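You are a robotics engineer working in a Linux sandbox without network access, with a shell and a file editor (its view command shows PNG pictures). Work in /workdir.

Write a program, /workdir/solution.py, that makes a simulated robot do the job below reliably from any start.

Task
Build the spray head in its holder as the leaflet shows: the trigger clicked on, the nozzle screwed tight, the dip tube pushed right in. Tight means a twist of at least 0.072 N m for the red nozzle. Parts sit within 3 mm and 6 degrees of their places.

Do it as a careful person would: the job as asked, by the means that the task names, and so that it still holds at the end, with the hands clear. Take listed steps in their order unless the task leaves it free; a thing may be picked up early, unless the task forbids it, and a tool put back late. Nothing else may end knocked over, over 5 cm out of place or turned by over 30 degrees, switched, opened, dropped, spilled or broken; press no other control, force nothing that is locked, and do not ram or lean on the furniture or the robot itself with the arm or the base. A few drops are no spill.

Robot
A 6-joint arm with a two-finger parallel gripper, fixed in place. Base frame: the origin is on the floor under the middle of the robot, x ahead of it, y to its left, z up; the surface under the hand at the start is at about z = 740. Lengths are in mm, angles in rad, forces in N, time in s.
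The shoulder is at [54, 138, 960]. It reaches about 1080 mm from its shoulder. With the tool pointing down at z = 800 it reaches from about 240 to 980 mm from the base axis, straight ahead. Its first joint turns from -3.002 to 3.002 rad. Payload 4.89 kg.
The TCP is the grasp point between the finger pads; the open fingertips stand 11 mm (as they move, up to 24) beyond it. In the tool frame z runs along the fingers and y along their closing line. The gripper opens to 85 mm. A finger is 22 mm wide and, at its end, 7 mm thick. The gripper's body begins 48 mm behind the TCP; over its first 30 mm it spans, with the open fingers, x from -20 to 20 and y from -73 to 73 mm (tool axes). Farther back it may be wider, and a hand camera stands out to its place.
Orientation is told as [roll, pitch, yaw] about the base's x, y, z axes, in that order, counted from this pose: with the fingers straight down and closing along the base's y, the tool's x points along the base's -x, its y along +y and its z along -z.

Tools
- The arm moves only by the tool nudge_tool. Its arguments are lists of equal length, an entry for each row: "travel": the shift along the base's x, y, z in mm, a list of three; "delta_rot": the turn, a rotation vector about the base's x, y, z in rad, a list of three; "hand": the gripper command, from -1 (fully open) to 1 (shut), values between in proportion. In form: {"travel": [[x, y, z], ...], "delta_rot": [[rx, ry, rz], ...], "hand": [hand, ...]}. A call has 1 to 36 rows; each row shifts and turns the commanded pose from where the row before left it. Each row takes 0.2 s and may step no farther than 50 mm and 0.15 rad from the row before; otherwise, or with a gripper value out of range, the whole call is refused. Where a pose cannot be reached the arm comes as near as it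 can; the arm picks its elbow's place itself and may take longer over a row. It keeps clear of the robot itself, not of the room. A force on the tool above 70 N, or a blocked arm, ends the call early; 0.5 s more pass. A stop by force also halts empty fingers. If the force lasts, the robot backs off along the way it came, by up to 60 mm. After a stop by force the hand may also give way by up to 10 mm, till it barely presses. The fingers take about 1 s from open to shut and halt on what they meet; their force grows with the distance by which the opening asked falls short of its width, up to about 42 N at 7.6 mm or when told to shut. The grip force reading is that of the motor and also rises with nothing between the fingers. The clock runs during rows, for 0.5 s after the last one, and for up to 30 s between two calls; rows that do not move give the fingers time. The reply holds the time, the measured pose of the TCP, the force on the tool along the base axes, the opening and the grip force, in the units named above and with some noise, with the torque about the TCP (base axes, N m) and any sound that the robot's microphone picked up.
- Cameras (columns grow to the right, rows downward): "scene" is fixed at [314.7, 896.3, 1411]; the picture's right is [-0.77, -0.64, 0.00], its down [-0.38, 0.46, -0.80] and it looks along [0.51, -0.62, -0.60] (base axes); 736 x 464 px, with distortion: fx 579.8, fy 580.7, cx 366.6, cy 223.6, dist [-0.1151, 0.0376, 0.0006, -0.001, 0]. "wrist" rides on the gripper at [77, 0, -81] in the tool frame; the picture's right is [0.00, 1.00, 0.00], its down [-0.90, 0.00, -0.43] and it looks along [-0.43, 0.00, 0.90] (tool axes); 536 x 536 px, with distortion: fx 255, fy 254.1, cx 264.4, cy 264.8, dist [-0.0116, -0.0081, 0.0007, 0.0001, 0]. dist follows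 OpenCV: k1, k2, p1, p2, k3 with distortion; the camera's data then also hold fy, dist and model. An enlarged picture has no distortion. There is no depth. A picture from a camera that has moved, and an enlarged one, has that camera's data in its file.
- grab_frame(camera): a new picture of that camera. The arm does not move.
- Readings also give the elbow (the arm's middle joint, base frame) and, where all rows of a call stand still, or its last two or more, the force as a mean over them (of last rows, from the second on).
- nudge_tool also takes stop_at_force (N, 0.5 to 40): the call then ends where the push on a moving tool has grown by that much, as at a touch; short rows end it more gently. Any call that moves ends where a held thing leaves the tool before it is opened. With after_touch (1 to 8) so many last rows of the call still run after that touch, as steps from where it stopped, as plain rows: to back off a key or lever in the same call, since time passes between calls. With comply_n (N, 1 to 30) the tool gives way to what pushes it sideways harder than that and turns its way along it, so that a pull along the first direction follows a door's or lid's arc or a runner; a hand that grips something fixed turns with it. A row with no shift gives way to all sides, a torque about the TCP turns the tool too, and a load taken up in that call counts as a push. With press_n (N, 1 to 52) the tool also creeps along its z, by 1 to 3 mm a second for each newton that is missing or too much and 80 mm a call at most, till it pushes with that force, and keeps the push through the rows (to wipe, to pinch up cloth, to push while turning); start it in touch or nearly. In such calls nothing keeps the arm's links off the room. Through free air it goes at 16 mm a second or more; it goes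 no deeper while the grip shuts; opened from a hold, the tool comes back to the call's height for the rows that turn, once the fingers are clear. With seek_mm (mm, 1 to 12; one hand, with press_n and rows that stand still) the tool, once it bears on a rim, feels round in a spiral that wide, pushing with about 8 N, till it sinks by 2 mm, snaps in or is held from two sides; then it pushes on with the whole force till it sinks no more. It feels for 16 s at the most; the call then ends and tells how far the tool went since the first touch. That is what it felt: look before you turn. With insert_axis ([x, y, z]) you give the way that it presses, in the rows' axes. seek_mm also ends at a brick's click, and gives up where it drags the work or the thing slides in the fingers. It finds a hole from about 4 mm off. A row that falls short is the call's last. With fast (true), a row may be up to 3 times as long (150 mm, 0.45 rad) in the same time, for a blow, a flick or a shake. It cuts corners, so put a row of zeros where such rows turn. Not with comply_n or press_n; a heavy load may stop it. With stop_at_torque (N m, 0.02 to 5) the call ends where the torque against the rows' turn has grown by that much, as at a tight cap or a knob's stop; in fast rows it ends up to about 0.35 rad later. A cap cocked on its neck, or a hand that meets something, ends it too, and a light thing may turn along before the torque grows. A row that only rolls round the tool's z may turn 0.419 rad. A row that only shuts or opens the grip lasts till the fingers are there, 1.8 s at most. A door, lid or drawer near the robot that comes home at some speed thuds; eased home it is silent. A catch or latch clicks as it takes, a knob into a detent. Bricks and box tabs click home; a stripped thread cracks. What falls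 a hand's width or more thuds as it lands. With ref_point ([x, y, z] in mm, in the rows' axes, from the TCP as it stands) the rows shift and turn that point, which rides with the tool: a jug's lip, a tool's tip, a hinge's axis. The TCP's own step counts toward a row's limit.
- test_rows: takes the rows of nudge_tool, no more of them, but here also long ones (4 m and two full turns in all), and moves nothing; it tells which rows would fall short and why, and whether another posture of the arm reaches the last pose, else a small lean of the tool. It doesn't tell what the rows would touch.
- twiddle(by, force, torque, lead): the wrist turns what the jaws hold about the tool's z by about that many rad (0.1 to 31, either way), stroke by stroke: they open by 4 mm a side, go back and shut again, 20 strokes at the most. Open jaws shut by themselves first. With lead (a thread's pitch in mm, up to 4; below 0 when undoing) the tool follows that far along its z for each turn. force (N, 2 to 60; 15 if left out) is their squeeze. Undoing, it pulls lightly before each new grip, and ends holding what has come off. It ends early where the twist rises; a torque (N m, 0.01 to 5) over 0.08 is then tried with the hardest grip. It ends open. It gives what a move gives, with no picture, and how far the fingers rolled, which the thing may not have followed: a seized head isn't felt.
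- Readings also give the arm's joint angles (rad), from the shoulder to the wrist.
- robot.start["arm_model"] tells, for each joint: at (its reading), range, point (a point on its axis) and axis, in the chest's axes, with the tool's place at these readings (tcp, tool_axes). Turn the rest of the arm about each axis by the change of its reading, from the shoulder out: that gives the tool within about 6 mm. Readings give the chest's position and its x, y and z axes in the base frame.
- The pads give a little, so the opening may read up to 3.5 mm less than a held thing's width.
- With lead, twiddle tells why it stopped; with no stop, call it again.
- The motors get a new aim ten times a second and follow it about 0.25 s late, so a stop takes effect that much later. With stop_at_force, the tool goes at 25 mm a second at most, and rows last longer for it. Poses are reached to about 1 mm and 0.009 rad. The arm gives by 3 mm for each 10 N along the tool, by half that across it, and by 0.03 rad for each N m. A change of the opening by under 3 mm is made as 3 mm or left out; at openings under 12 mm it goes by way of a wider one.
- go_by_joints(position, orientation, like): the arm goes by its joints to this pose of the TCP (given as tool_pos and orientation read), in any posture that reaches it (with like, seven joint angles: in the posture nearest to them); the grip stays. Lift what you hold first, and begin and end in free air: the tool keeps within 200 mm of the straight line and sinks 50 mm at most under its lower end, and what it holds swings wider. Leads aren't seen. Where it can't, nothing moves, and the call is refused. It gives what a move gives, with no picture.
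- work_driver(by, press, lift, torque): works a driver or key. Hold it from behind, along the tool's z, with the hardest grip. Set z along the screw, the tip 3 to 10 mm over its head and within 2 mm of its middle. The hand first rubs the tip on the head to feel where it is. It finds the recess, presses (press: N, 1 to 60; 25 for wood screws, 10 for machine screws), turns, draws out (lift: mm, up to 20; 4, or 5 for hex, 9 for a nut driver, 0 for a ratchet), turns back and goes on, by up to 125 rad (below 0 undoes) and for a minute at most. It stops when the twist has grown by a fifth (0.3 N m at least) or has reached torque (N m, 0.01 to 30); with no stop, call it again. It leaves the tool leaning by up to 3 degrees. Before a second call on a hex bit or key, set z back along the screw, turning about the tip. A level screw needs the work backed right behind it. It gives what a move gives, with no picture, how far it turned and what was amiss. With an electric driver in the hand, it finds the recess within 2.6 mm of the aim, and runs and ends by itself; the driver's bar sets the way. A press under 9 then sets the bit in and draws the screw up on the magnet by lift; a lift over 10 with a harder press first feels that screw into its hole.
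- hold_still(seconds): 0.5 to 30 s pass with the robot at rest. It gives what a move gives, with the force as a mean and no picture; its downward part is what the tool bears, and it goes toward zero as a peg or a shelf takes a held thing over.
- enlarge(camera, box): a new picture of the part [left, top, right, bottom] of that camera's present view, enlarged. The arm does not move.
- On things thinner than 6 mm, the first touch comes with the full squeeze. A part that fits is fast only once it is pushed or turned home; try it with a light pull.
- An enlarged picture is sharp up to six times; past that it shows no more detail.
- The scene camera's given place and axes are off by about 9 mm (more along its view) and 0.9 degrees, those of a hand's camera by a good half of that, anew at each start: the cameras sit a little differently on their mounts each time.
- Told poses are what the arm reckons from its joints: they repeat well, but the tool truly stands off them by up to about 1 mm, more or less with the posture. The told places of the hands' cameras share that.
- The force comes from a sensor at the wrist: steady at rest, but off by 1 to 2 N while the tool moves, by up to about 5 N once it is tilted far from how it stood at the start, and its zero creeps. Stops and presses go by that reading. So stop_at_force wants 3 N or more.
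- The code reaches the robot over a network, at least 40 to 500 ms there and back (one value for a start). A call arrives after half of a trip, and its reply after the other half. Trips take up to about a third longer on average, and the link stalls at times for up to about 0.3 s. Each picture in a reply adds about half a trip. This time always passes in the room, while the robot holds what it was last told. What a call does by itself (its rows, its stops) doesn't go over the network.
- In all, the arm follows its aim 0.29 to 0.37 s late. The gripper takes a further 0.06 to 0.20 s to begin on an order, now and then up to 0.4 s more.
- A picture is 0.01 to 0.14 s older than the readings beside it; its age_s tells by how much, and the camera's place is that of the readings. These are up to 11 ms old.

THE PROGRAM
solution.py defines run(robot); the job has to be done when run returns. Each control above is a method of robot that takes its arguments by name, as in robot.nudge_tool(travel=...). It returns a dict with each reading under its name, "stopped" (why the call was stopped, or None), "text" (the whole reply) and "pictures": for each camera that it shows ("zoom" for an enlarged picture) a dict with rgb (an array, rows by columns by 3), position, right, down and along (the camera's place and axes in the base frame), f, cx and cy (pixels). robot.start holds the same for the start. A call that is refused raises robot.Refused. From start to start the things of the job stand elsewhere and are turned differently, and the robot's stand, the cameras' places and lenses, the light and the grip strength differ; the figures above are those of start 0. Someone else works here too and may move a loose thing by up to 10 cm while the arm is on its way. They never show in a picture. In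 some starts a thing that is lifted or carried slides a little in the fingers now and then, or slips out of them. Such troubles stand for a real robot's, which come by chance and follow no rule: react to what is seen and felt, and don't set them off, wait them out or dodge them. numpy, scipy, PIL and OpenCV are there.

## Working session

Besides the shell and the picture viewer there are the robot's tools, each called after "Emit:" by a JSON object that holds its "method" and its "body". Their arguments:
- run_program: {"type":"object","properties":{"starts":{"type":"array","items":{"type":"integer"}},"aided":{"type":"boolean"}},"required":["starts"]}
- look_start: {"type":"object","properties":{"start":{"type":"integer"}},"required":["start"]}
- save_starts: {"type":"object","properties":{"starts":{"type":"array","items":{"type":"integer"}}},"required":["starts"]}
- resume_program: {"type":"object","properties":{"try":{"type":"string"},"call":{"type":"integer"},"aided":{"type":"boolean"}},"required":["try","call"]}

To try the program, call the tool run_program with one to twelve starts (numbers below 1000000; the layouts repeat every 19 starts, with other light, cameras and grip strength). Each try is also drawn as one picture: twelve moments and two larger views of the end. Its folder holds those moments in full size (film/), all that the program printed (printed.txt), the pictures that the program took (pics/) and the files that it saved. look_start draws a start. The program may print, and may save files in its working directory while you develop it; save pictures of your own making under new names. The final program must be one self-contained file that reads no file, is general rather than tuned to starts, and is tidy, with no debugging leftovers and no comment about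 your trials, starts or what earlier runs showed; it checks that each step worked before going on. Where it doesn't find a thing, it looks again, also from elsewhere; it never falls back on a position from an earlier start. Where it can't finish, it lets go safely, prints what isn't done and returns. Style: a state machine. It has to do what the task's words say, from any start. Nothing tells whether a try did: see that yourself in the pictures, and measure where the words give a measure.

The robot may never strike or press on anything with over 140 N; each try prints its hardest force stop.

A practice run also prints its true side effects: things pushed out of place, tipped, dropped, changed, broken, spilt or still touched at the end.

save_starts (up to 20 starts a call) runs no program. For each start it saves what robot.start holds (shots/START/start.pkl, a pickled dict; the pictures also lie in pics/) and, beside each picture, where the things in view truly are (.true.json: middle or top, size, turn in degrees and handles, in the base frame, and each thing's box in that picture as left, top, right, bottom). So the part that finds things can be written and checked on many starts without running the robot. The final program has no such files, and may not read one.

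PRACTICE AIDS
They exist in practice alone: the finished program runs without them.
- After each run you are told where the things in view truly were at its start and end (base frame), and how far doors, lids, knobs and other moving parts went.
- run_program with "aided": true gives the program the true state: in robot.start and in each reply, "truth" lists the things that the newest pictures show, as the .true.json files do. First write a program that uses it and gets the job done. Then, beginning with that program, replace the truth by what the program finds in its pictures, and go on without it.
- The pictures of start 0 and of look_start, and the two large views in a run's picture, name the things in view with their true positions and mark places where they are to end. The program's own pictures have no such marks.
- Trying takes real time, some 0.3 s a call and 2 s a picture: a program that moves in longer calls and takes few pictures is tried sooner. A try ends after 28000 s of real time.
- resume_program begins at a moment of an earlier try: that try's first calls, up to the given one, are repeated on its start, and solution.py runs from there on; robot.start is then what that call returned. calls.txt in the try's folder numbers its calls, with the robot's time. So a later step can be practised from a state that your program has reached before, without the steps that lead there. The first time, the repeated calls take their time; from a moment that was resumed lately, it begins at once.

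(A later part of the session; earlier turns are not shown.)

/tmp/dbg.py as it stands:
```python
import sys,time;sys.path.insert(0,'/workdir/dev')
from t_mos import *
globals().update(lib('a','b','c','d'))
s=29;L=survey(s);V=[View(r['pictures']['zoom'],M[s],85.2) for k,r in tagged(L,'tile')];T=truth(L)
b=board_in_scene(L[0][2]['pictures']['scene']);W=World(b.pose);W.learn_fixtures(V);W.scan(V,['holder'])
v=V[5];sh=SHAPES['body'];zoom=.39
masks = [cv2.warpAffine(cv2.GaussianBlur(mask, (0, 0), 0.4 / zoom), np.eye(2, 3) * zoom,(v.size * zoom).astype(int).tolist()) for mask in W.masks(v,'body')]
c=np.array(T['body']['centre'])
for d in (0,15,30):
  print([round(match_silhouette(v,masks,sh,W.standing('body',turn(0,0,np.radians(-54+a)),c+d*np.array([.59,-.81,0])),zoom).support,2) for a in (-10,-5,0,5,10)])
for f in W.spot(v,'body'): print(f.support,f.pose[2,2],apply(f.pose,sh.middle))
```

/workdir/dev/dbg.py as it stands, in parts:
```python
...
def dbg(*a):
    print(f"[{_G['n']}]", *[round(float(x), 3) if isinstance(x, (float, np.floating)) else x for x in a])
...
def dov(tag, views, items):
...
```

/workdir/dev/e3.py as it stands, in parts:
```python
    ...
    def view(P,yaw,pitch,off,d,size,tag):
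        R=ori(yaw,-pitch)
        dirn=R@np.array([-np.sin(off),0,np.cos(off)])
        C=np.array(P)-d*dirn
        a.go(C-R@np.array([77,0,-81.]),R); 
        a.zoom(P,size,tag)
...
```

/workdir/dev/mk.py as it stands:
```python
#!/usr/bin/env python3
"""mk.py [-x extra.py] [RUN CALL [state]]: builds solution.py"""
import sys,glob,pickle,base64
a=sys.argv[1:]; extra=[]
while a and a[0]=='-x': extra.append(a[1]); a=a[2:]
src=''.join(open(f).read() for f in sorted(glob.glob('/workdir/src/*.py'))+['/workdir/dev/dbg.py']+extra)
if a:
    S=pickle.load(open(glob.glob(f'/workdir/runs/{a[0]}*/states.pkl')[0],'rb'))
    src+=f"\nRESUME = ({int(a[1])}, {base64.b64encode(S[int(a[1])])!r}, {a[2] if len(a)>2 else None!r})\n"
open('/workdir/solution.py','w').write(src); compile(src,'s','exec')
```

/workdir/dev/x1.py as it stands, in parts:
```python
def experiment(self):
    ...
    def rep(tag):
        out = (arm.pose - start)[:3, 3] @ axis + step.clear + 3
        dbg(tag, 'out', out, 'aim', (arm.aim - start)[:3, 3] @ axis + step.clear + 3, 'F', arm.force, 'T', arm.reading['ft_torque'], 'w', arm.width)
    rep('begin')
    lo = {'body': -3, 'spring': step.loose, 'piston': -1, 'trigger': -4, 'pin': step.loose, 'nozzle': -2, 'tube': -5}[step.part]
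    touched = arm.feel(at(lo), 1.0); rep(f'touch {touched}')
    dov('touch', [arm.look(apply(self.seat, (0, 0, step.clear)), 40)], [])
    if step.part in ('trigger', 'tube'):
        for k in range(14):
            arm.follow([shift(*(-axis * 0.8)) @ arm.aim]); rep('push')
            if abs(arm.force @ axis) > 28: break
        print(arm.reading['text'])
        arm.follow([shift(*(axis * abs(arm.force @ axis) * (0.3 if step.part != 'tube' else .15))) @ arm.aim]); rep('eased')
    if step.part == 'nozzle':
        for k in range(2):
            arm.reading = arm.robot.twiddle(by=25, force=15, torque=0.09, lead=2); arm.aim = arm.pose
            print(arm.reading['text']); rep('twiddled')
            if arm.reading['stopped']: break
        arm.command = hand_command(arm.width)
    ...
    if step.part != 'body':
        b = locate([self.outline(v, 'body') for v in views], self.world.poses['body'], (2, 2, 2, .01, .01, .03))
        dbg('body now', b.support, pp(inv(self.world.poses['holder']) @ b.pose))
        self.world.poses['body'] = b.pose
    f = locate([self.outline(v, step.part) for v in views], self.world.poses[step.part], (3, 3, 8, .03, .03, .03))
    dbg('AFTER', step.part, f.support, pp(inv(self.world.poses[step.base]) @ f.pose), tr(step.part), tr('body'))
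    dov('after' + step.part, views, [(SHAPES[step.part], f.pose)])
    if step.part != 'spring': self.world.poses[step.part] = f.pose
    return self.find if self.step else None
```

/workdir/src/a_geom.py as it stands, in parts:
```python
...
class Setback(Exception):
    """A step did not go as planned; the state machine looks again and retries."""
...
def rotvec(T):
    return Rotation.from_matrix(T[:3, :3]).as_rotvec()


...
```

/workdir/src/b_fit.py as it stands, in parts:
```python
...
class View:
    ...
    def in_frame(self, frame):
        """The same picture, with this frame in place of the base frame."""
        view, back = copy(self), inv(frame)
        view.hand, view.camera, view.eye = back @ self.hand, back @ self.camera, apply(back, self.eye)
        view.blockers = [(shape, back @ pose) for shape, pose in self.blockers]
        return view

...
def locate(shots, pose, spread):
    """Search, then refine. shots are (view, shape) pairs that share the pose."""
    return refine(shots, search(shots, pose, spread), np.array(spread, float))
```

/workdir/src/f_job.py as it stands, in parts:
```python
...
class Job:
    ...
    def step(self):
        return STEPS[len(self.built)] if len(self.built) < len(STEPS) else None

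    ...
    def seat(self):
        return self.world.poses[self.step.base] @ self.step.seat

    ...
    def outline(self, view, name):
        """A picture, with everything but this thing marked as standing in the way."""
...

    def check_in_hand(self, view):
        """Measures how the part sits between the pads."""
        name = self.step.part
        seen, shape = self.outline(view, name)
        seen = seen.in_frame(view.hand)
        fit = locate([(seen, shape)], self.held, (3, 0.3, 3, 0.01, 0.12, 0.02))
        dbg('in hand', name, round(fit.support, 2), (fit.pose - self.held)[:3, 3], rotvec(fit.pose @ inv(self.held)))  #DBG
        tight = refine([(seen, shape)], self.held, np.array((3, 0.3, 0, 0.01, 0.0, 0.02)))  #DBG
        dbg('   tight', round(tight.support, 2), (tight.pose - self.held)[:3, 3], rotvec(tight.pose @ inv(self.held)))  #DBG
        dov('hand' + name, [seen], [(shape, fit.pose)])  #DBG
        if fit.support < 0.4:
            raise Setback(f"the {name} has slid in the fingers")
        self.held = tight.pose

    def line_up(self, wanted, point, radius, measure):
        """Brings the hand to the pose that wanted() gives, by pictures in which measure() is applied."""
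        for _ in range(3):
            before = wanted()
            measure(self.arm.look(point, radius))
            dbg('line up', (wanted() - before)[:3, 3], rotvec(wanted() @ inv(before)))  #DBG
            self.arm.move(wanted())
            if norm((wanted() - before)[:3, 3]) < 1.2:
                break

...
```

```bash
cd /workdir; grep -v -e "^joint" -e "^elbow" -e "^chest" -e "^orientation" -e "^time" -e "^grip_force" runs/013_start6/printed.txt | head -190; ls runs/013_start6/*.jpg
```

```text
[96] STATE find piston t=144
[103] study piston ['0.93/1.00/0.8', '0.93/-1.00/-4.7', '0.31/0.12/-4.2', '0.31/0.01/-4.7', '0.35/0.06/-8.6', '0.36/-0.20/-3.4', '0.95/-1.00/-4.7']
[103]   free fit [740.06 159.91 749.56] x->-2.3 z[-0.003 -0.007  1.   ]
[103]   levelled [740.01 159.78 749.6 ] x->-2.4 z[-0. -0.  1.] middle [740.01 159.78 761.4 ] TRUE [741.0, 159.0, 761.0] yaw -18.0 tilt 0
[103] STATE plan piston t=151
[103] plan 6.991 24.2 [740.01 159.78 786.43] x->-176.9 z[ 0.  0. -1.] 3.163 [590.45 319.43 844.75] x->-158.1 z[ 0.     0.002 -1.   ]
[103] STATE pick piston t=151
[106] confirm piston 0.14 [2.71 2.43 0.  ] 0.0
[106] SETBACK the piston has moved
[106] STATE find piston t=157
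[113] study piston ['0.75/1.00/0.6', '0.77/-1.00/-4.9', '0.31/0.16/-2.8', '0.36/-0.25/0.0', '0.75/1.00/0.5']
[113]   free fit [680.9  232.09 749.38] x->-1.8 z[ 0.005 -0.015  1.   ]
[113]   levelled [680.99 231.82 749.35] x->-1.9 z[ 0. -0.  1.] middle [680.99 231.82 761.15] TRUE [681.0, 231.0, 761.0] yaw -33.0 tilt 0
[113] STATE plan piston t=165
[113] plan 6.954 24.2 [680.99 231.82 786.18] x->-176.5 z[-0.  0. -1.] 3.163 [590.45 319.43 844.75] x->-158.1 z[ 0.     0.002 -1.   ]
[113] STATE pick piston t=165
[116] confirm piston 0.91 [ 0.1  -0.06  0.  ] 0.0
[116] line up [ 0.1  -0.06  0.  ] [ 0. -0.  0.]
[120] gripped 15.1 36.6 [-0.1  0.1  1.1] [0.0, -0.02, 0.01]
[121] lifted 15.1 [0.2 0.  0. ]
[121] STATE carry piston t=178
[123] confirm body 0.73 [ 0.17 -0.28  0.  ] 0.003
[123] in hand piston 0.73 [-1.23 -0.15  0.  ] [-0.   -0.01  0.  ]
[123]    tight 0.78 [-0.95 -0.14 -0.  ] [-0. -0.  0.]
[123] line up [-0.85 -0.32 -0.  ] [-0. -0.  0.]
[125] STATE fit piston t=186
[125] begin out 14.5 aim 14.6 F [ 0.  -0.2  0.3] T [0.04, 0.0, 0.01] w 15.1
[127] touch True out 1.099 aim 0.699 F [-0.1 -0.3  1.7] T [0.02, -0.05, 0.0] w 15.1
[137] body now 0.749 [-77.5    0.7   24.41] x->0.4 z[-0.    -0.004  1.   ]
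[137] AFTER piston 0.933 [24.22  0.48 33.95] x->1.6 z[-0.007 -0.004  1.   ] TRUE [591.0, 320.0, 819.0] yaw -14.0 tilt 0 TRUE [592.0, 320.0, 809.0] yaw 36.0 tilt 0
[137] STATE find trigger t=201
[144] study trigger ['0.63/-1.00/-5.9', '0.92/0.93/1.5', '0.64/0.96/-1.0', '0.44/1.00/-8.5', '0.48/1.00/-7.7', '0.39/-0.89/-13.7', '0.92/0.93/1.5']
[144]   free fit [524.65 530.22 750.85] x->80.6 z[0.058 0.353 0.934]
[144]   levelled [524.65 530.22 750.85] x->80.6 z[0.058 0.353 0.934] middle [528.73 554.86 757.34] TRUE [529.0, 554.0, 757.0] yaw 81.0 tilt 21
[144] STATE plan trigger t=211
[144] plan 5.584 32.2 [525.05 532.59 779.47] x->-99.4 z[-0.058 -0.353 -0.934] 3.865 [573.6  308.05 846.93] x->-143.8 z[-0.002  0.003 -1.   ]
[144] STATE pick trigger t=211
[147] confirm trigger 0.95 [-0.18  0.38 -0.  ] -0.0
[147] line up [-0.17  0.38 -0.  ] [ 0. -0. -0.]
[151] gripped 23.2 36.9 [ 0.1  0.7 -0.5] [-0.08, 0.03, 0.0]
[152] lifted 23.2 [-0.1  1.  -1.1]
[152] STATE carry trigger t=227
[154] confirm body 0.83 [0.09 0.12 0.  ] 0.004
[154] in hand trigger 0.72 [1.2  0.09 3.73] [-0.01  0.08 -0.  ]
[154]    tight 0.43 [ 0.81 -0.06 -0.  ] [-0.  0.  0.]
[154] line up [0.69 0.68 0.  ] [-0. -0.  0.]
[156] STATE fit trigger t=235
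[156] begin out 30.9 aim 30.7 F [ 0.1 -0.2  0.3] T [0.05, 0.0, 0.0] w 22.9
[157]   stopped: stopped in row 19: the force on the tool changed by as much as was asked; the commanded pose now lies on the row's line, as far along as the tool got
[159] touch True out 16.699 aim 16.7 F [ 0.8 -0.4  2.7] T [0.01, -0.03, 0.01] w 22.9
[161] push out 16.699 aim 15.9 F [ 0.8 -0.5  3. ] T [0.01, -0.02, 0.01] w 22.9
[162] push out 16.6 aim 15.1 F [ 0.1 -0.8  5.4] T [-0.02, -0.02, 0.0] w 22.9
[163] push out 16.5 aim 14.3 F [ 0.2 -0.6  4.8] T [-0.05, -0.03, 0.0] w 22.9
[164] push out 13.195 aim 13.5 F [ 0.1 -0.2  0.3] T [0.04, 0.02, 0.0] w 22.9
[165] push out 12.595 aim 12.7 F [ 0.4 -0.2  0.6] T [0.05, 0.05, -0.01] w 22.9
[166] push out 11.095 aim 11.9 F [0.4 0.  0.3] T [0.01, 0.06, 0.01] w 22.9
[167] push out 11.095 aim 11.1 F [0.3 0.  0.2] T [0.01, 0.04, 0.0] w 22.9
[168] push out 10.295 aim 10.3 F [0.2 0.1 0.5] T [-0.02, 0.02, 0.0] w 22.9
[169] push out 9.898 aim 9.5 F [1.5 0.4 4. ] T [0.13, -0.11, 0.04] w 22.9
[170] push out 11.297 aim 8.7 F [0.6 0.3 6.2] T [0.19, -0.27, 0.0] w 22.9
[171] push out 10.298 aim 7.9 F [0.7 0.4 5.7] T [0.19, -0.25, -0.03] w 22.9
[172] push out 9.397 aim 7.1 F [0.9 0.3 6. ] T [0.16, -0.27, -0.03] w 22.9
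[173] push out 8.998 aim 6.3 F [ 0.6 -0.9  6.9] T [0.09, -0.26, -0.01] w 22.9
[174] push out 8.199 aim 5.5 F [ 0.5 -1.5  6.9] T [0.03, -0.27, -0.01] w 22.9
tool_pos: [574.7, 309.2, 853.6]
wrist_force: [0.5, -1.5, 6.9]
ft_torque: [0.03, -0.27, -0.01]
width: 22.9
[175] eased out 9.397 aim 7.6 F [1.  0.  5.9] T [0.15, -0.24, 0.0] w 22.9
[184] body now 0.778 [-77.4    1.29  24.42] x->-0.6 z[ 0.001 -0.004  1.   ]
[184] AFTER trigger 0.867 [11.64  0.16 47.75] x->1.6 z[0.006 0.007 1.   ] TRUE [598.0, 326.0, 836.0] yaw 37.0 tilt 0 TRUE [592.0, 321.0, 809.0] yaw 36.0 tilt 0
[184] STATE find pin t=267
[191] study pin ['0.88/1.00/0.8', '0.89/1.00/0.7']
[191]   free fit [601.4  115.92 749.47] x->15.6 z[-0.007  0.001  1.   ]
[191]   levelled [601.32 115.94 749.45] x->15.5 z[-0.  0.  1.] middle [601.32 115.94 759.45] TRUE [602.0, 115.0, 759.0] yaw -53.0 tilt 0
[191] STATE plan pin t=275
[191] plan 6.957 17 [601.32 115.94 787.27] x->173.1 z[ 0. -0. -1.] 2.672 [570.72 306.63 872.06] x->-164.0 z[-0.003  0.003 -1.   ]
[191] STATE pick pin t=275
[194] confirm pin 0.84 [ 0.19 -0.02  0.  ] 0.0
[194] line up [ 0.19 -0.02  0.  ] [0. 0. 0.]
[198] gripped 7.9 36.9 [0.  0.4 0.2] [-0.05, 0.0, 0.0]
[199] lifted 7.9 [ 0.1  0.5 -0.1]
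[199] STATE carry pin t=289
[201] confirm body 0.72 [ 0.32 -0.02  0.  ] 0.002
[201] in hand pin 0.75 [-0.74 -0.11  0.14] [0.01 0.   0.  ]
[201]    tight 0.74 [-0.64 -0.05 -0.  ] [ 0.  0. -0.]
[201] line up [-0.28 -0.25  0.  ] [0. 0. 0.]
[203] STATE fit pin t=296
[203] begin out 21.1 aim 21.0 F [ 0.3 -0.2  0.6] T [0.05, 0.03, -0.02] w 7.9
[204] touch False out 5.201 aim 5.2 F [-0.4  0.1  0.8] T [0.0, -0.07, -0.01] w 7.9
[214] body now 0.61 [-77.3    1.33  24.34] x->-0.6 z[-0.001 -0.001  1.   ]
[214] AFTER pin 0.741 [-0.47  0.54 58.01] x->-1.7 z[ 0.032 -0.024  0.999] TRUE [571.0, 306.0, 841.0] yaw -33.0 tilt 0 TRUE [592.0, 321.0, 809.0] yaw 36.0 tilt 0
[214] STATE find nozzle t=311
[221] study nozzle ['0.89/1.00/0.6', '0.55/-1.00/-2.1', '0.42/-0.06/-1.4', '0.39/-0.06/-1.0', '0.35/0.14/-2.5', '0.33/0.14/-1.4', '0.90/1.00/0.6']
[221]   free fit [671.64  70.4  749.37] x->13.4 z[ 0.002 -0.002  1.   ]
[221]   levelled [671.67  70.37 749.36] x->13.4 z[ 0. -0.  1.] middle [671.67  70.37 760.36] TRUE [672.0, 70.0, 760.0] yaw 20.0 tilt 0
[221] STATE plan nozzle t=318
[221] plan 6.958 30.0 [671.67  70.37 782.04] x->169.1 z[ 0. -0. -1.] 3.874 [570.8  306.79 871.65] x->-166.2 z[ 0.001  0.002 -1.   ]
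[221] STATE pick nozzle t=318
[224] confirm nozzle 0.87 [ 0.03 -0.02  0.  ] -0.0
[224] line up [ 0.03 -0.02  0.  ] [ 0.  0. -0.]
[228] gripped 20.9 37.1 [-0.2  0.2  0.7] [-0.01, -0.03, 0.01]
[229] lifted 20.9 [0.  0.3 0.1]
[229] STATE carry nozzle t=333
[231] confirm body 0.56 [-0.24 -0.01  0.  ] 0.001
[231] in hand nozzle 0.89 [-0.93  0.24 -0.28] [-0.02 -0.   -0.02]
[231]    tight 0.46 [-0.16  0.03 -0.  ] [ 0.  0. -0.]
[231] line up [-0.39 -0.08 -0.  ] [0. 0. 0.]
[233] STATE fit nozzle t=341
[233] begin out 16.901 aim 17.0 F [-0.2  0.4  0.4] T [-0.05, -0.01, 0.02] w 20.9
[234]   stopped: stopped in row 16: the force on the tool changed by as much as was asked; the commanded pose now lies on the row's line, as far along as the tool got
[236] touch True out 6.701 aim 6.601 F [0.4 0.1 1. ] T [-0.03, 0.0, -0.01] w 20.9
[238]   stopped: the twist at the wrist rose to the torque asked for
[238]   TEXT heard: snap
tool_pos: [571.3, 306.0, 867.8]
wrist_force: [-0.7, 0.1, 0.1]
mean force: [-0.47, 0.14, 0.02]
ft_torque: [-0.01, -0.11, 0.0]
width: 30.8
heard: snap
fingers rolled: 12.584
strokes: 7
stopped: the twist at the wrist rose to the torque asked for
[238] twiddled out 3.601 aim 3.601 F [-0.7  0.1  0.1] T [-0.01, -0.11, 0.0] w 30.8
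[247] body now 0.669 [-77.54   0.71  24.16] x->0.2 z[0.001 0.    1.   ]
[247] AFTER nozzle 0.751 [-0.16  0.12 60.34] x->-1.9 z[ 0.01  -0.011  1.   ] TRUE [572.0, 306.0, 844.0] yaw 49.0 tilt 0 TRUE [592.0, 321.0, 809.0] yaw 36.0 tilt 0
[247] STATE find tube t=419
[254] study tube ['0.83/-0.03/-2.6', '0.92/0.03/0.7', '0.81/-0.03/-3.2']
[254]   free fit [616.91 193.62 752.44] x->-93.7 z[-0.989 -0.143  0.026]
[254]   levelled [616.91 193.62 752.44] x->-93.7 z[-0.989 -0.143  0.026] middle [541.72 182.76 754.39] TRUE [541.0, 182.0, 754.0] yaw -172.0 tilt 2
[254] STATE plan tube t=426
[254] SETBACK no grasp
[254] STATE find tube t=426
[261] study tube ['0.93/0.03/0.7', '0.79/-0.03/-3.1', '0.78/-0.03/-2.9', '0.94/0.03/0.6', '0.94/0.03/0.6']
[261]   free fit [615.45 193.26 752.36] x->-89.8 z[-0.989 -0.143  0.026]
[261]   levelled [615.45 193.26 752.36] x->-89.8 z[-0.989 -0.143  0.026] middle [540.25 182.43 754.31] TRUE [541.0, 182.0, 754.0] yaw -172.0 tilt 2
[261] STATE plan tube t=433
[261] SETBACK no grasp
[261] STATE find tube t=433
[268] study tube ['0.93/0.03/0.7', '0.81/-0.03/-2.7', '0.83/-0.03/-2.6', '0.94/0.03/0.7', '0.94/0.03/0.7']
[268]   free fit [615.22 193.42 752.51] x->-89.4 z[-0.989 -0.143  0.025]
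[268]   levelled [615.22 193.42 752.51] x->-89.4 z[-0.989 -0.143  0.025] middle [540.02 182.58 754.45] TRUE [541.0, 182.0, 754.0] yaw -172.0 tilt 2
[268] STATE plan tube t=441
[268] SETBACK no grasp
[268] STATE find tube t=441
[275] study tube ['0.95/0.03/0.3', '0.80/-0.03/-3.1', '0.79/-0.03/-3.0', '0.95/0.03/0.3', '0.94/0.03/0.3']
[275]   free fit [615.49 193.4  752.09] x->107.0 z[-0.989 -0.143  0.025]
[275]   levelled [615.49 193.4  752.09] x->107.0 z[-0.989 -0.143  0.025] middle [540.29 182.55 754.02] TRUE [541.0, 182.0, 754.0] yaw -172.0 tilt 2
[275] STATE plan tube t=448
[275] SETBACK no grasp
runs/013_start6/ov001_103_piston.jpg
runs/013_start6/ov002_106_confirmpiston.jpg
runs/013_start6/ov003_113_piston.jpg
runs/013_start6/ov004_116_confirmpiston.jpg
runs/013_start6/ov005_123_confirmbody.jpg
runs/013_start6/ov006_123_handpiston.jpg
runs/013_start6/ov007_128_touch.jpg
runs/013_start6/ov008_137_afterpiston.jpg
runs/013_start6/ov009_144_trigger.jpg
runs/013_start6/ov010_147_confirmtrigger.jpg
runs/013_start6/ov011_154_confirmbody.jpg
runs/013_start6/ov012_154_handtrigger.jpg
runs/013_start6/ov013_160_touch.jpg
runs/013_start6/ov014_184_aftertrigger.jpg
runs/013_start6/ov015_191_pin.jpg
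runs/013_start6/ov016_194_confirmpin.jpg
runs/013_start6/ov017_201_confirmbody.jpg
runs/013_start6/ov018_201_handpin.jpg
runs/013_start6/ov019_205_touch.jpg
runs/013_start6/ov020_214_afterpin.jpg
runs/013_start6/ov021_221_nozzle.jpg
runs/013_start6/ov022_224_confirmnozzle.jpg
runs/013_start6/ov023_231_confirmbody.jpg
runs/013_start6/ov024_231_handnozzle.jpg
runs/013_start6/ov025_237_touch.jpg
runs/013_start6/ov026_247_afternozzle.jpg
runs/013_start6/ov027_254_tube.jpg
runs/013_start6/ov028_261_tube.jpg
runs/013_start6/ov029_268_tube.jpg
runs/013_start6/ov030_275_tube.jpg
```

View /workdir/runs/013_start6/film.png

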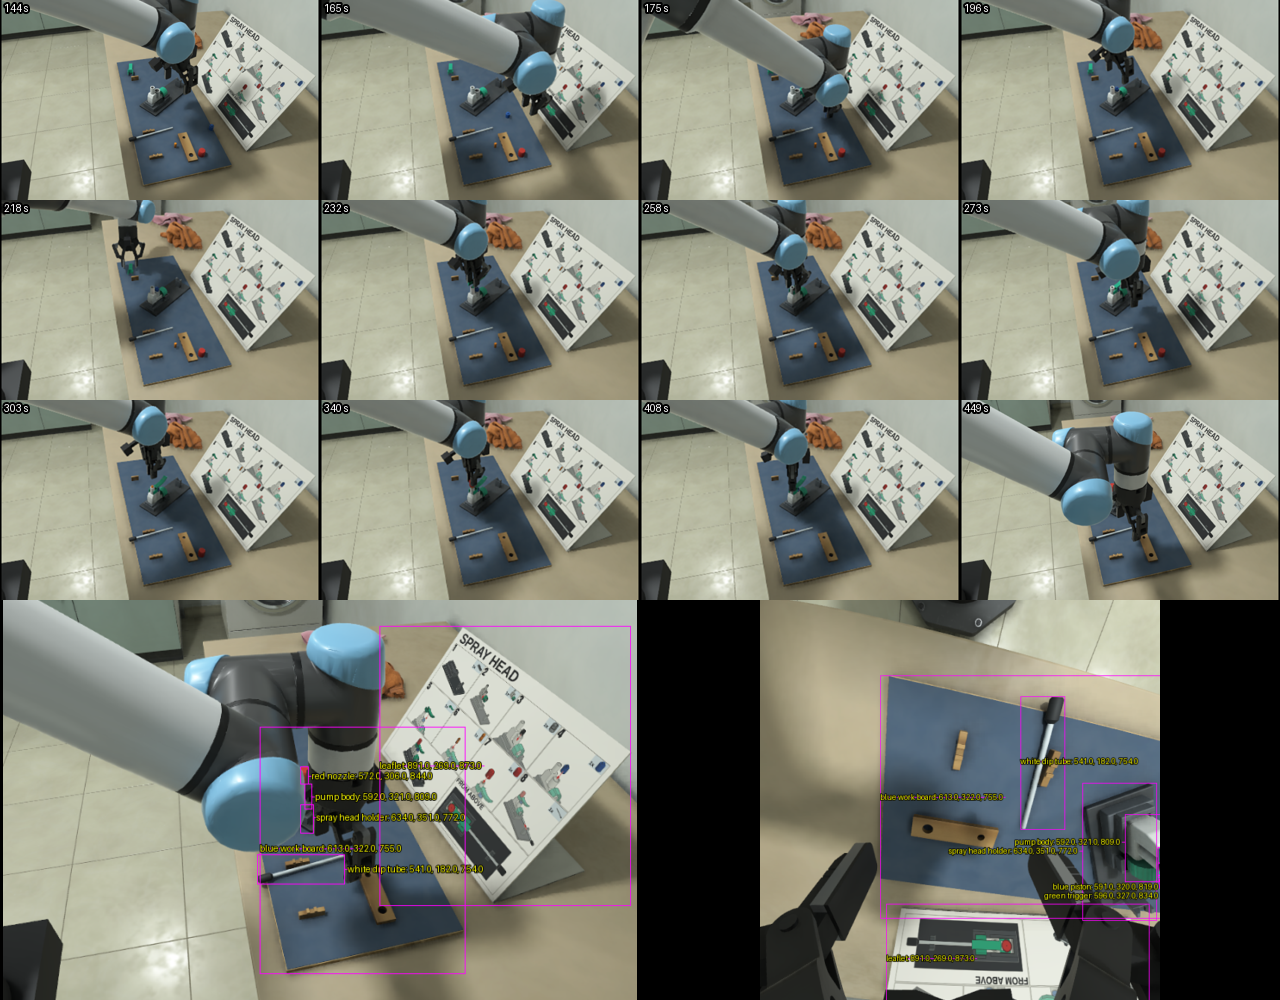

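```bash
cd /workdir/runs/013_start6; python3 -c "
import cv2,numpy as np
r=lambda f:cv2.imread(f)
a=np.hstack([r('ov012_154_handtrigger.jpg'),r('ov013_160_touch.jpg'),r('ov010_147_confirmtrigger.jpg')])
cv2.imwrite('/tmp/a.jpg',np.vstack([a,r('ov014_184_aftertrigger.jpg'),r('ov026_247_afternozzle.jpg')]))"
```

```text
(no output)
```

View /tmp/a.jpg

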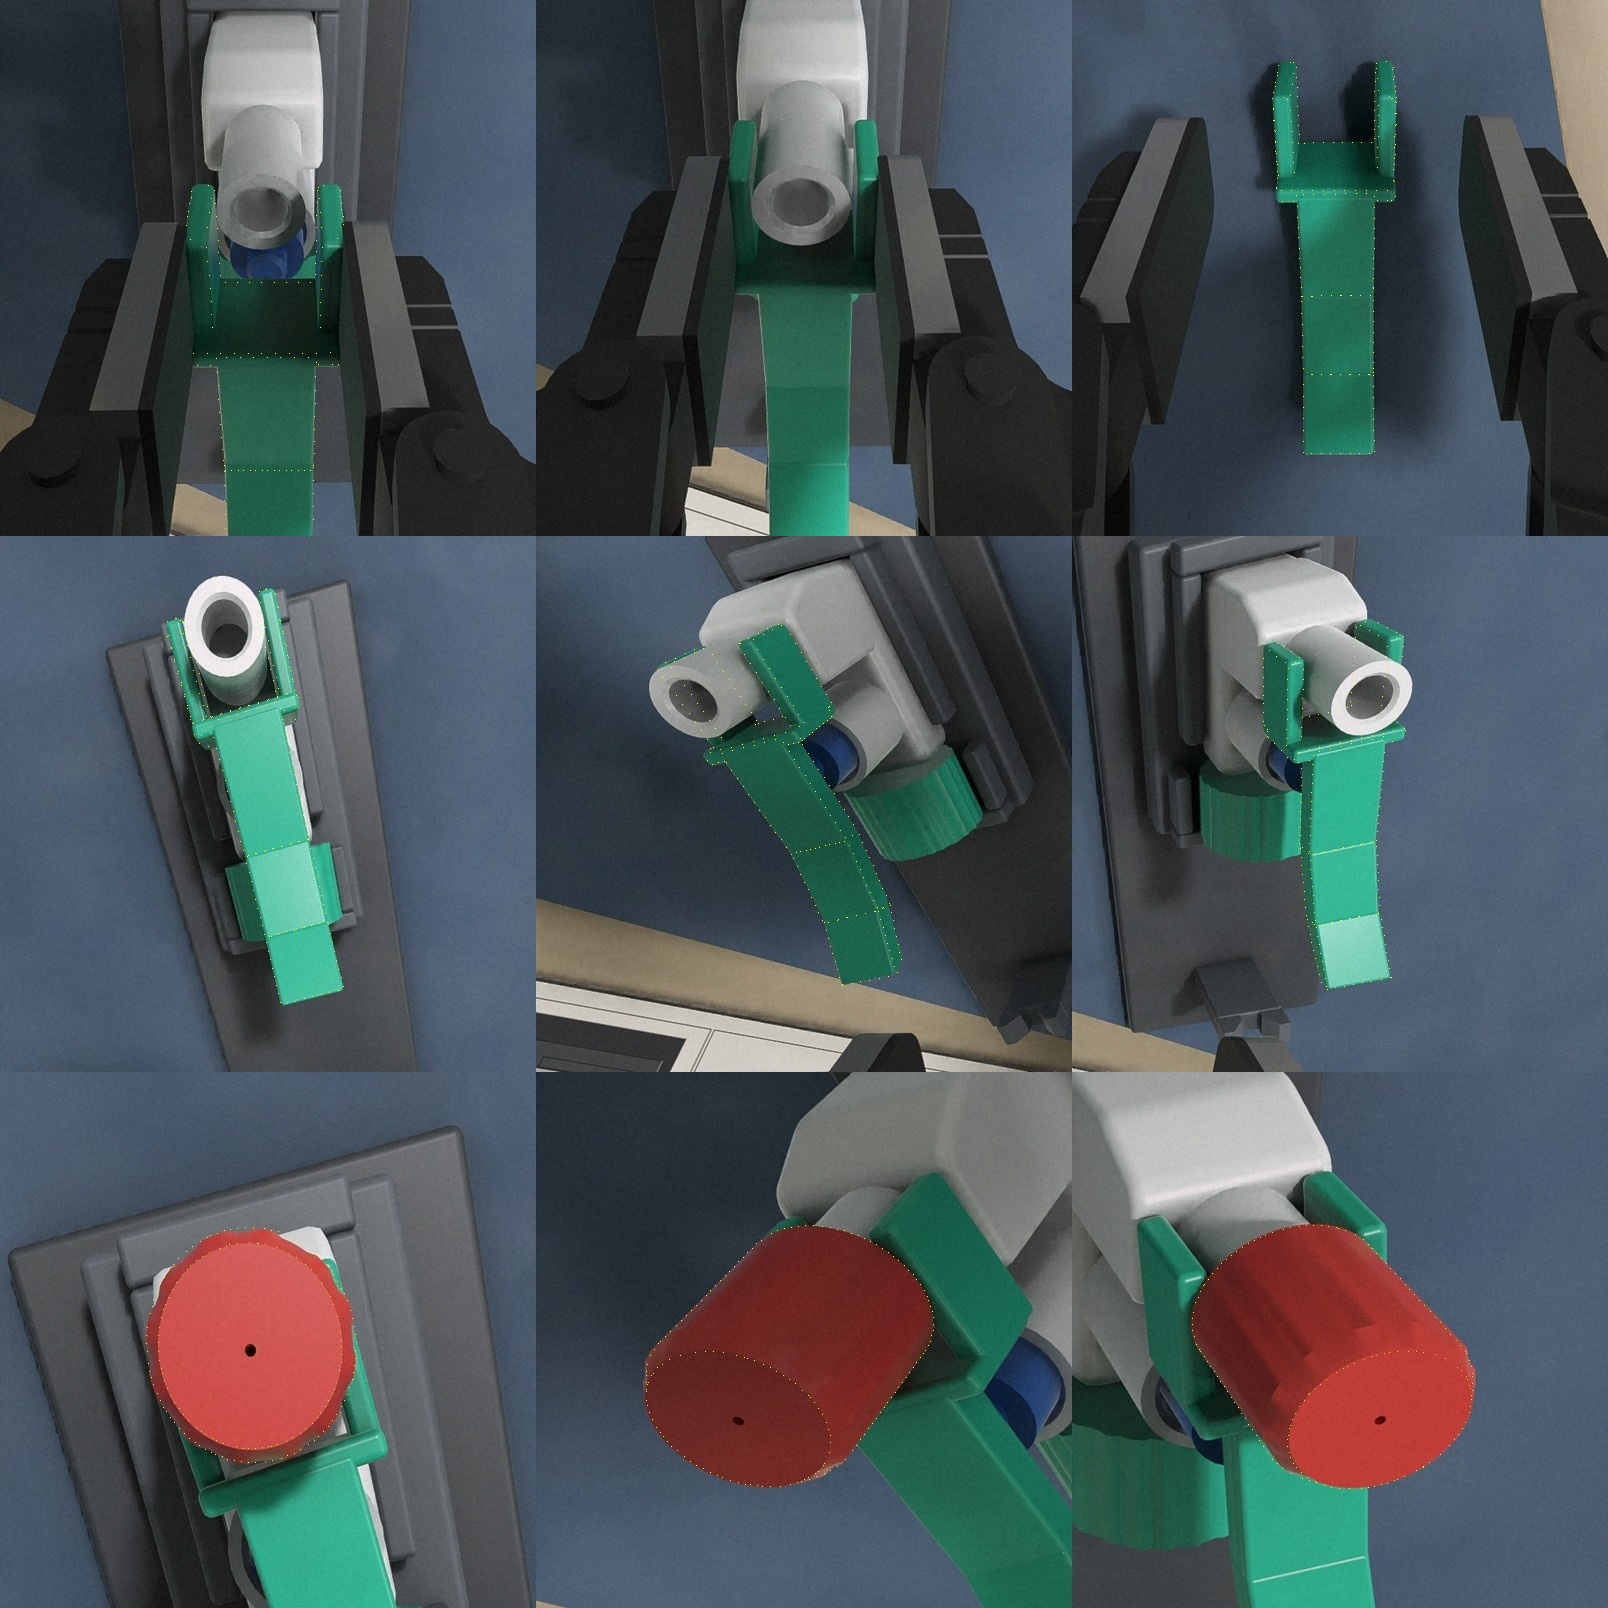

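```bash
cd /workdir; python3 -c "
import pickle
L=pickle.load(open('runs/013_start6/log.pkl','rb'))
for n,a,r in L:
    if n=='twiddle': print({k:v for k,v in r.items() if k not in ('text','pictures','truth')})
print([ (t['name'],t) for t in L[-1][2]['truth']][:2])
print(sorted(pickle.load(open('runs/013_start6/states.pkl','rb'))))
"
python3 - <<'E'
s=open('src/f_job.py').read()
old=s[s.index("    def check_in_hand"):s.index("    def line_up")]
new='''    def check_in_hand(self, view):
        """Measures how the part sits between the pads: as it was gripped, or slid and tipped."""
        name = self.step.part
        seen, shape = self.outline(view, name)
        shots = [(seen.in_frame(view.hand), shape)]
        firm = locate(shots, self.held, (2, 0.3, 0, 0.01, 0, 0.02))
        slid = locate(shots, self.held, (5, 0.3, 6, 0.01, 0.15, 0.02))
        for fit in (firm, slid):  #DBG
            dbg('in hand', name, round(fit.support, 2), (fit.pose - self.held)[:3, 3], rotvec(fit.pose @ inv(self.held)))  #DBG
        fit = slid if slid.support > firm.support + 0.12 else firm
        dov('hand' + name, [shots[0][0]], [(shape, fit.pose)])  #DBG
        if fit.support < 0.4:
            raise Setback(f"the {name} has slid in the fingers")
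        self.held = fit.pose

'''
s=s.replace(old,new)
open('src/f_job.py','w').write(s)
s=open('dev/x1.py').read()
s=s.replace("for k in range(14):","for k in range(40):").replace("if abs(arm.force @ axis) > 28: break","if abs(arm.force @ axis) > 32 or 'heard' in arm.reading: break")
s=s.replace("'F', arm.force, 'T', arm.reading['ft_torque']","'F', self.seat[:3,:3].T @ arm.force, 'T', self.seat[:3,:3].T @ arm.reading['ft_torque']")
s=s.replace("    return self.find if self.step else None","    return self.find if self.step and self.step.part != STOP else None")
s+="STOP = 'pin'\n"
open('dev/x1.py','w').write(s)
E
dev/mk.py -x dev/x1.py 013 152
```

```text
{'stopped': 'the twist at the wrist rose to the torque asked for', 'time': 408.0, 'tool_pos': [571.3, 306.0, 867.8], 'orientation': [-0.002, 0.008, -0.213], 'wrist_force': [-0.7, 0.1, 0.1], 'mean force': [-0.47, 0.14, 0.02], 'ft_torque': [-0.01, -0.11, 0.0], 'width': 30.8, 'grip_force': 0.1, 'joint angles': [0.311, 0.415, 0.0, 1.81, 2.217, 1.567, 0.525], 'elbow': [220.9, 59.0, 1349.0], 'chest position': [0.1, 0.2, 960.1], 'chest axes': [[1.0, 0.0, 0.0], [0.0, 1.0, 0.0], [0.0, 0.0, 1.0]], 'heard': 'snap', 'fingers rolled': 12.584, 'strokes': 7}
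[('spray head holder', {'name': 'spray head holder', 'centre': [634.0, 351.0, 772.0], 'size': [210.0, 80.0, 46.0], 'yaw': 36.0, 'tilt': 0, 'foot_top_z': [749.0, 794.0]}), ('pump body', {'name': 'pump body', 'centre': [592.0, 321.0, 809.0], 'size': [78.0, 33.0, 72.0], 'yaw': 36.0, 'tilt': 0, 'foot_top_z': [773.0, 845.0]})]
[96, 103, 106, 113, 121, 125, 137, 144, 152, 156, 184, 191, 199, 203, 214, 221, 229, 233, 247, 254, 261, 268, 275]
```

Emit:
{"method": "resume_program", "body": {"try": "013_start6", "call": 152, "aided": true}}

```text
start 6: the program ran to its end; ended at 281 s after 44 calls; force stops 0; side effects: none; picture: runs/014_start6/film.png
truly, at the start (base frame, mm): spray head holder middle [634.0, 350.0, 772.0], turned 36.0 degrees; pump body middle [639.0, 610.0, 785.0], turned 179.0 degrees; steel spring middle [610.0, 44.0, 756.0], turned 6.0 degrees; blue piston middle [741.0, 159.0, 761.0], turned -18.0 degrees; orange swirl pin middle [602.0, 115.0, 759.0], turned -53.0 degrees; white dip tube middle [541.0, 182.0, 754.0], turned -172.0 degrees; green trigger middle [529.0, 554.0, 757.0], turned 81.0 degrees; red nozzle middle [672.0, 70.0, 760.0], turned 20.0 degrees; blue work board middle [613.0, 321.0, 755.0], turned -90.0 degrees; leaflet middle [891.0, 269.0, 873.0], turned -84.0 degrees
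truly, at the end (base frame, mm): spray head holder middle [634.0, 351.0, 772.0], turned 36.0 degrees; pump body middle [592.0, 321.0, 809.0], turned 36.0 degrees; blue piston middle [591.0, 320.0, 819.0], turned -15.0 degrees; orange swirl pin middle [602.0, 115.0, 759.0], turned -53.0 degrees; white dip tube middle [541.0, 182.0, 754.0], turned -172.0 degrees; green trigger middle [598.0, 325.0, 834.0], turned 36.0 degrees; red nozzle middle [672.0, 70.0, 760.0], turned 20.0 degrees; blue work board middle [613.0, 322.0, 755.0], turned -90.0 degrees; leaflet middle [891.0, 269.0, 873.0], turned -84.0 degrees
-0.62  9.8 ] T [-0.07  0.03 -0.02] w 23.2
[166] push out 14.401 aim 9.8 F [-1.87  0.19 12.2 ] T [-0.04  0.05 -0.01] w 23.2
[167] push out 14.3 aim 9.0 F [-0.53 -0.67 14.3 ] T [-0.06  0.11 -0.01] w 23.2
[168] push out 14.3 aim 8.2 F [-0.63 -0.47 14.1 ] T [-0.08  0.06 -0.01] w 23.2
[169] push out 14.2 aim 7.4 F [-0.93 -0.36 16.3 ] T [-0.11  0.09 -0.01] w 23.2
[170] push out 14.2 aim 6.6 F [-1.45 -0.22 18.4 ] T [-0.11  0.07 -0.01] w 23.2
[171] push out 14.2 aim 5.8 F [-0.97 -0.58 18.5 ] T [-0.08  0.13 -0.02] w 23.2
[172] push out 14.1 aim 5.0 F [-1.65 -0.31 20.9 ] T [-0.08  0.11 -0.02] w 23.2
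[173] push out 13.901 aim 4.2 F [-0.39  0.89 22.8 ] T [-0.07  0.07 -0.  ] w 22.9
[174] push out 13.2 aim 3.4 F [-2.03  0.36 24.3 ] T [-0.09  0.09 -0.  ] w 22.9
[175] push out 12.7 aim 2.6 F [-1.21  0.12 23.  ] T [-0.12  0.09 -0.  ] w 22.9
[176] push out 12.402 aim 1.8 F [-0.01  0.73 24.2 ] T [-0.1  0.1 -0. ] w 22.9
[177] push out 3.398 aim 1.0 F [ 0.83 -0.71  6.1 ] T [ 0.03 -0.38 -0.03] w 22.9
[178] push out 2.999 aim 0.2 F [0.86 0.01 6.2 ] T [ 0.05 -0.31 -0.01] w 22.9
[179] push out 2.499 aim -0.6 F [-0.98  0.38  8.2 ] T [ 0.03 -0.22  0.01] w 22.9
[180] push out 2.099 aim -1.4 F [-0.18  0.29  9.2 ] T [ 0.02 -0.26  0.  ] w 22.9
[181] push out 2.099 aim -2.2 F [-0.98  0.39 10.  ] T [ 0.02 -0.2   0.  ] w 22.9
[182] push out 1.999 aim -3.0 F [ 0.02  0.41 11.7 ] T [ 0.04 -0.29 -0.01] w 22.9
[183] push out 1.9 aim -3.8 F [ 0.28  0.6  13.9 ] T [ 0.05 -0.22  0.01] w 22.9
[184] push out 1.699 aim -4.6 F [-1.71 -0.41 15.9 ] T [ 0.01 -0.18 -0.01] w 22.9
[185] push out 1.6 aim -5.4 F [-0.69 -0.04 15.9 ] T [ 0.08 -0.27  0.01] w 22.9
[186]   TEXT heard: snap
[186] push out 0.9 aim -6.2 F [-0.67  0.32 16.7 ] T [ 0.02 -0.26 -0.01] w 22.9
time: 268.0
tool_pos: [575.3, 309.2, 846.3]
orientation: [-0.005, -0.019, 0.621]
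wrist_force: [-0.7, -0.2, 16.7]
ft_torque: [0.17, -0.2, -0.01]
width: 22.9
grip_force: 36.8
joint angles: [0.316, 0.45, 0.0, 1.834, 2.304, 1.569, -0.307]
elbow: [234.0, 64.0, 1343.1]
joints allow a turn about the tool's z of: [3.316, -2.618]
chest position: [-0.2, -0.0, 960.1]
chest axes: [[1.0, 0.0, 0.0003], [0.0, 1.0, 0.0002], [-0.0003, -0.0002, 1.0]]
heard: snap
[187] eased out 1.3 aim -1.2 F [1.98 0.18 5.9 ] T [-0.02 -0.38  0.  ] w 22.9
[196] body now 0.749 [-77.05   1.29  24.45] x->-0.7 z[ 0.    -0.008  1.   ]
[196] AFTER trigger 0.841 [11.54 -0.06 46.56] x->0.7 z[0.008 0.011 1.   ] TRUE [598.0, 325.0, 834.0] yaw 36.0 tilt 0 TRUE [592.0, 321.0, 809.0] yaw 36.0 tilt 0
```

```bash
cd /workdir; head -24 runs/014_start6/printed.txt; cd runs/014_start6; ls *.jpg; python3 -c "
import cv2,numpy as np,glob
r=lambda f:cv2.imread(glob.glob(f)[-1])
a=np.hstack([r('ov*handtrigger.jpg'),r('ov*touch.jpg'),r('ov*confirmbody.jpg')])
cv2.imwrite('/tmp/a.jpg',np.vstack([a,r('ov*aftertrigger.jpg')]))"
```

```text
[152] STATE carry trigger t=227
[154] confirm body 0.79 [-0.03  0.06  0.  ] 0.004
[154] in hand trigger 0.7 [1.05 0.11 0.  ] [-0.01 -0.   -0.01]
[154] in hand trigger 0.79 [0.42 0.08 0.22] [ 0.01 -0.04 -0.01]
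[154] line up [0.7  0.83 0.  ] [-0.01 -0.   -0.01]
[156] STATE fit trigger t=235
[156] begin out 30.9 aim 30.7 F [-0.16 -0.38  0.2 ] T [ 0.06 -0.04  0.01] w 23.2
[157]   stopped: stopped in row 21: the force on the tool changed by as much as was asked; the commanded pose now lies on the row's line, as far along as the tool got
[159] touch True out 14.7 aim 14.6 F [-0.16  0.12  0.8 ] T [-0.01 -0.08 -0.01] w 23.2
[161] push out 14.6 aim 13.8 F [-0.54 -0.21  3.2 ] T [ 0.01 -0.03 -0.01] w 23.2
[162] push out 14.5 aim 13.0 F [-0.58  0.08  5.4 ] T [-0.03  0.03 -0.01] w 23.2
[163] push out 14.5 aim 12.2 F [-0.54 -0.2   5.3 ] T [-0.01 -0.   -0.02] w 23.2
[164] push out 14.501 aim 11.4 F [-0.66  0.14  7.3 ] T [-0.02  0.05 -0.01] w 23.2
[165] push out 14.4 aim 10.6 F [-0.11 -0.62  9.8 ] T [-0.07  0.03 -0.02] w 23.2
[166] push out 14.401 aim 9.8 F [-1.87  0.19 12.2 ] T [-0.04  0.05 -0.01] w 23.2
[167] push out 14.3 aim 9.0 F [-0.53 -0.67 14.3 ] T [-0.06  0.11 -0.01] w 23.2
[168] push out 14.3 aim 8.2 F [-0.63 -0.47 14.1 ] T [-0.08  0.06 -0.01] w 23.2
[169] push out 14.2 aim 7.4 F [-0.93 -0.36 16.3 ] T [-0.11  0.09 -0.01] w 23.2
[170] push out 14.2 aim 6.6 F [-1.45 -0.22 18.4 ] T [-0.11  0.07 -0.01] w 23.2
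[171] push out 14.2 aim 5.8 F [-0.97 -0.58 18.5 ] T [-0.08  0.13 -0.02] w 23.2
[172] push out 14.1 aim 5.0 F [-1.65 -0.31 20.9 ] T [-0.08  0.11 -0.02] w 23.2
[173] push out 13.901 aim 4.2 F [-0.39  0.89 22.8 ] T [-0.07  0.07 -0.  ] w 22.9
[174] push out 13.2 aim 3.4 F [-2.03  0.36 24.3 ] T [-0.09  0.09 -0.  ] w 22.9
[175] push out 12.7 aim 2.6 F [-1.21  0.12 23.  ] T [-0.12  0.09 -0.  ] w 22.9
ov001_154_confirmbody.jpg
ov002_154_handtrigger.jpg
ov003_160_touch.jpg
ov004_196_aftertrigger.jpg
```

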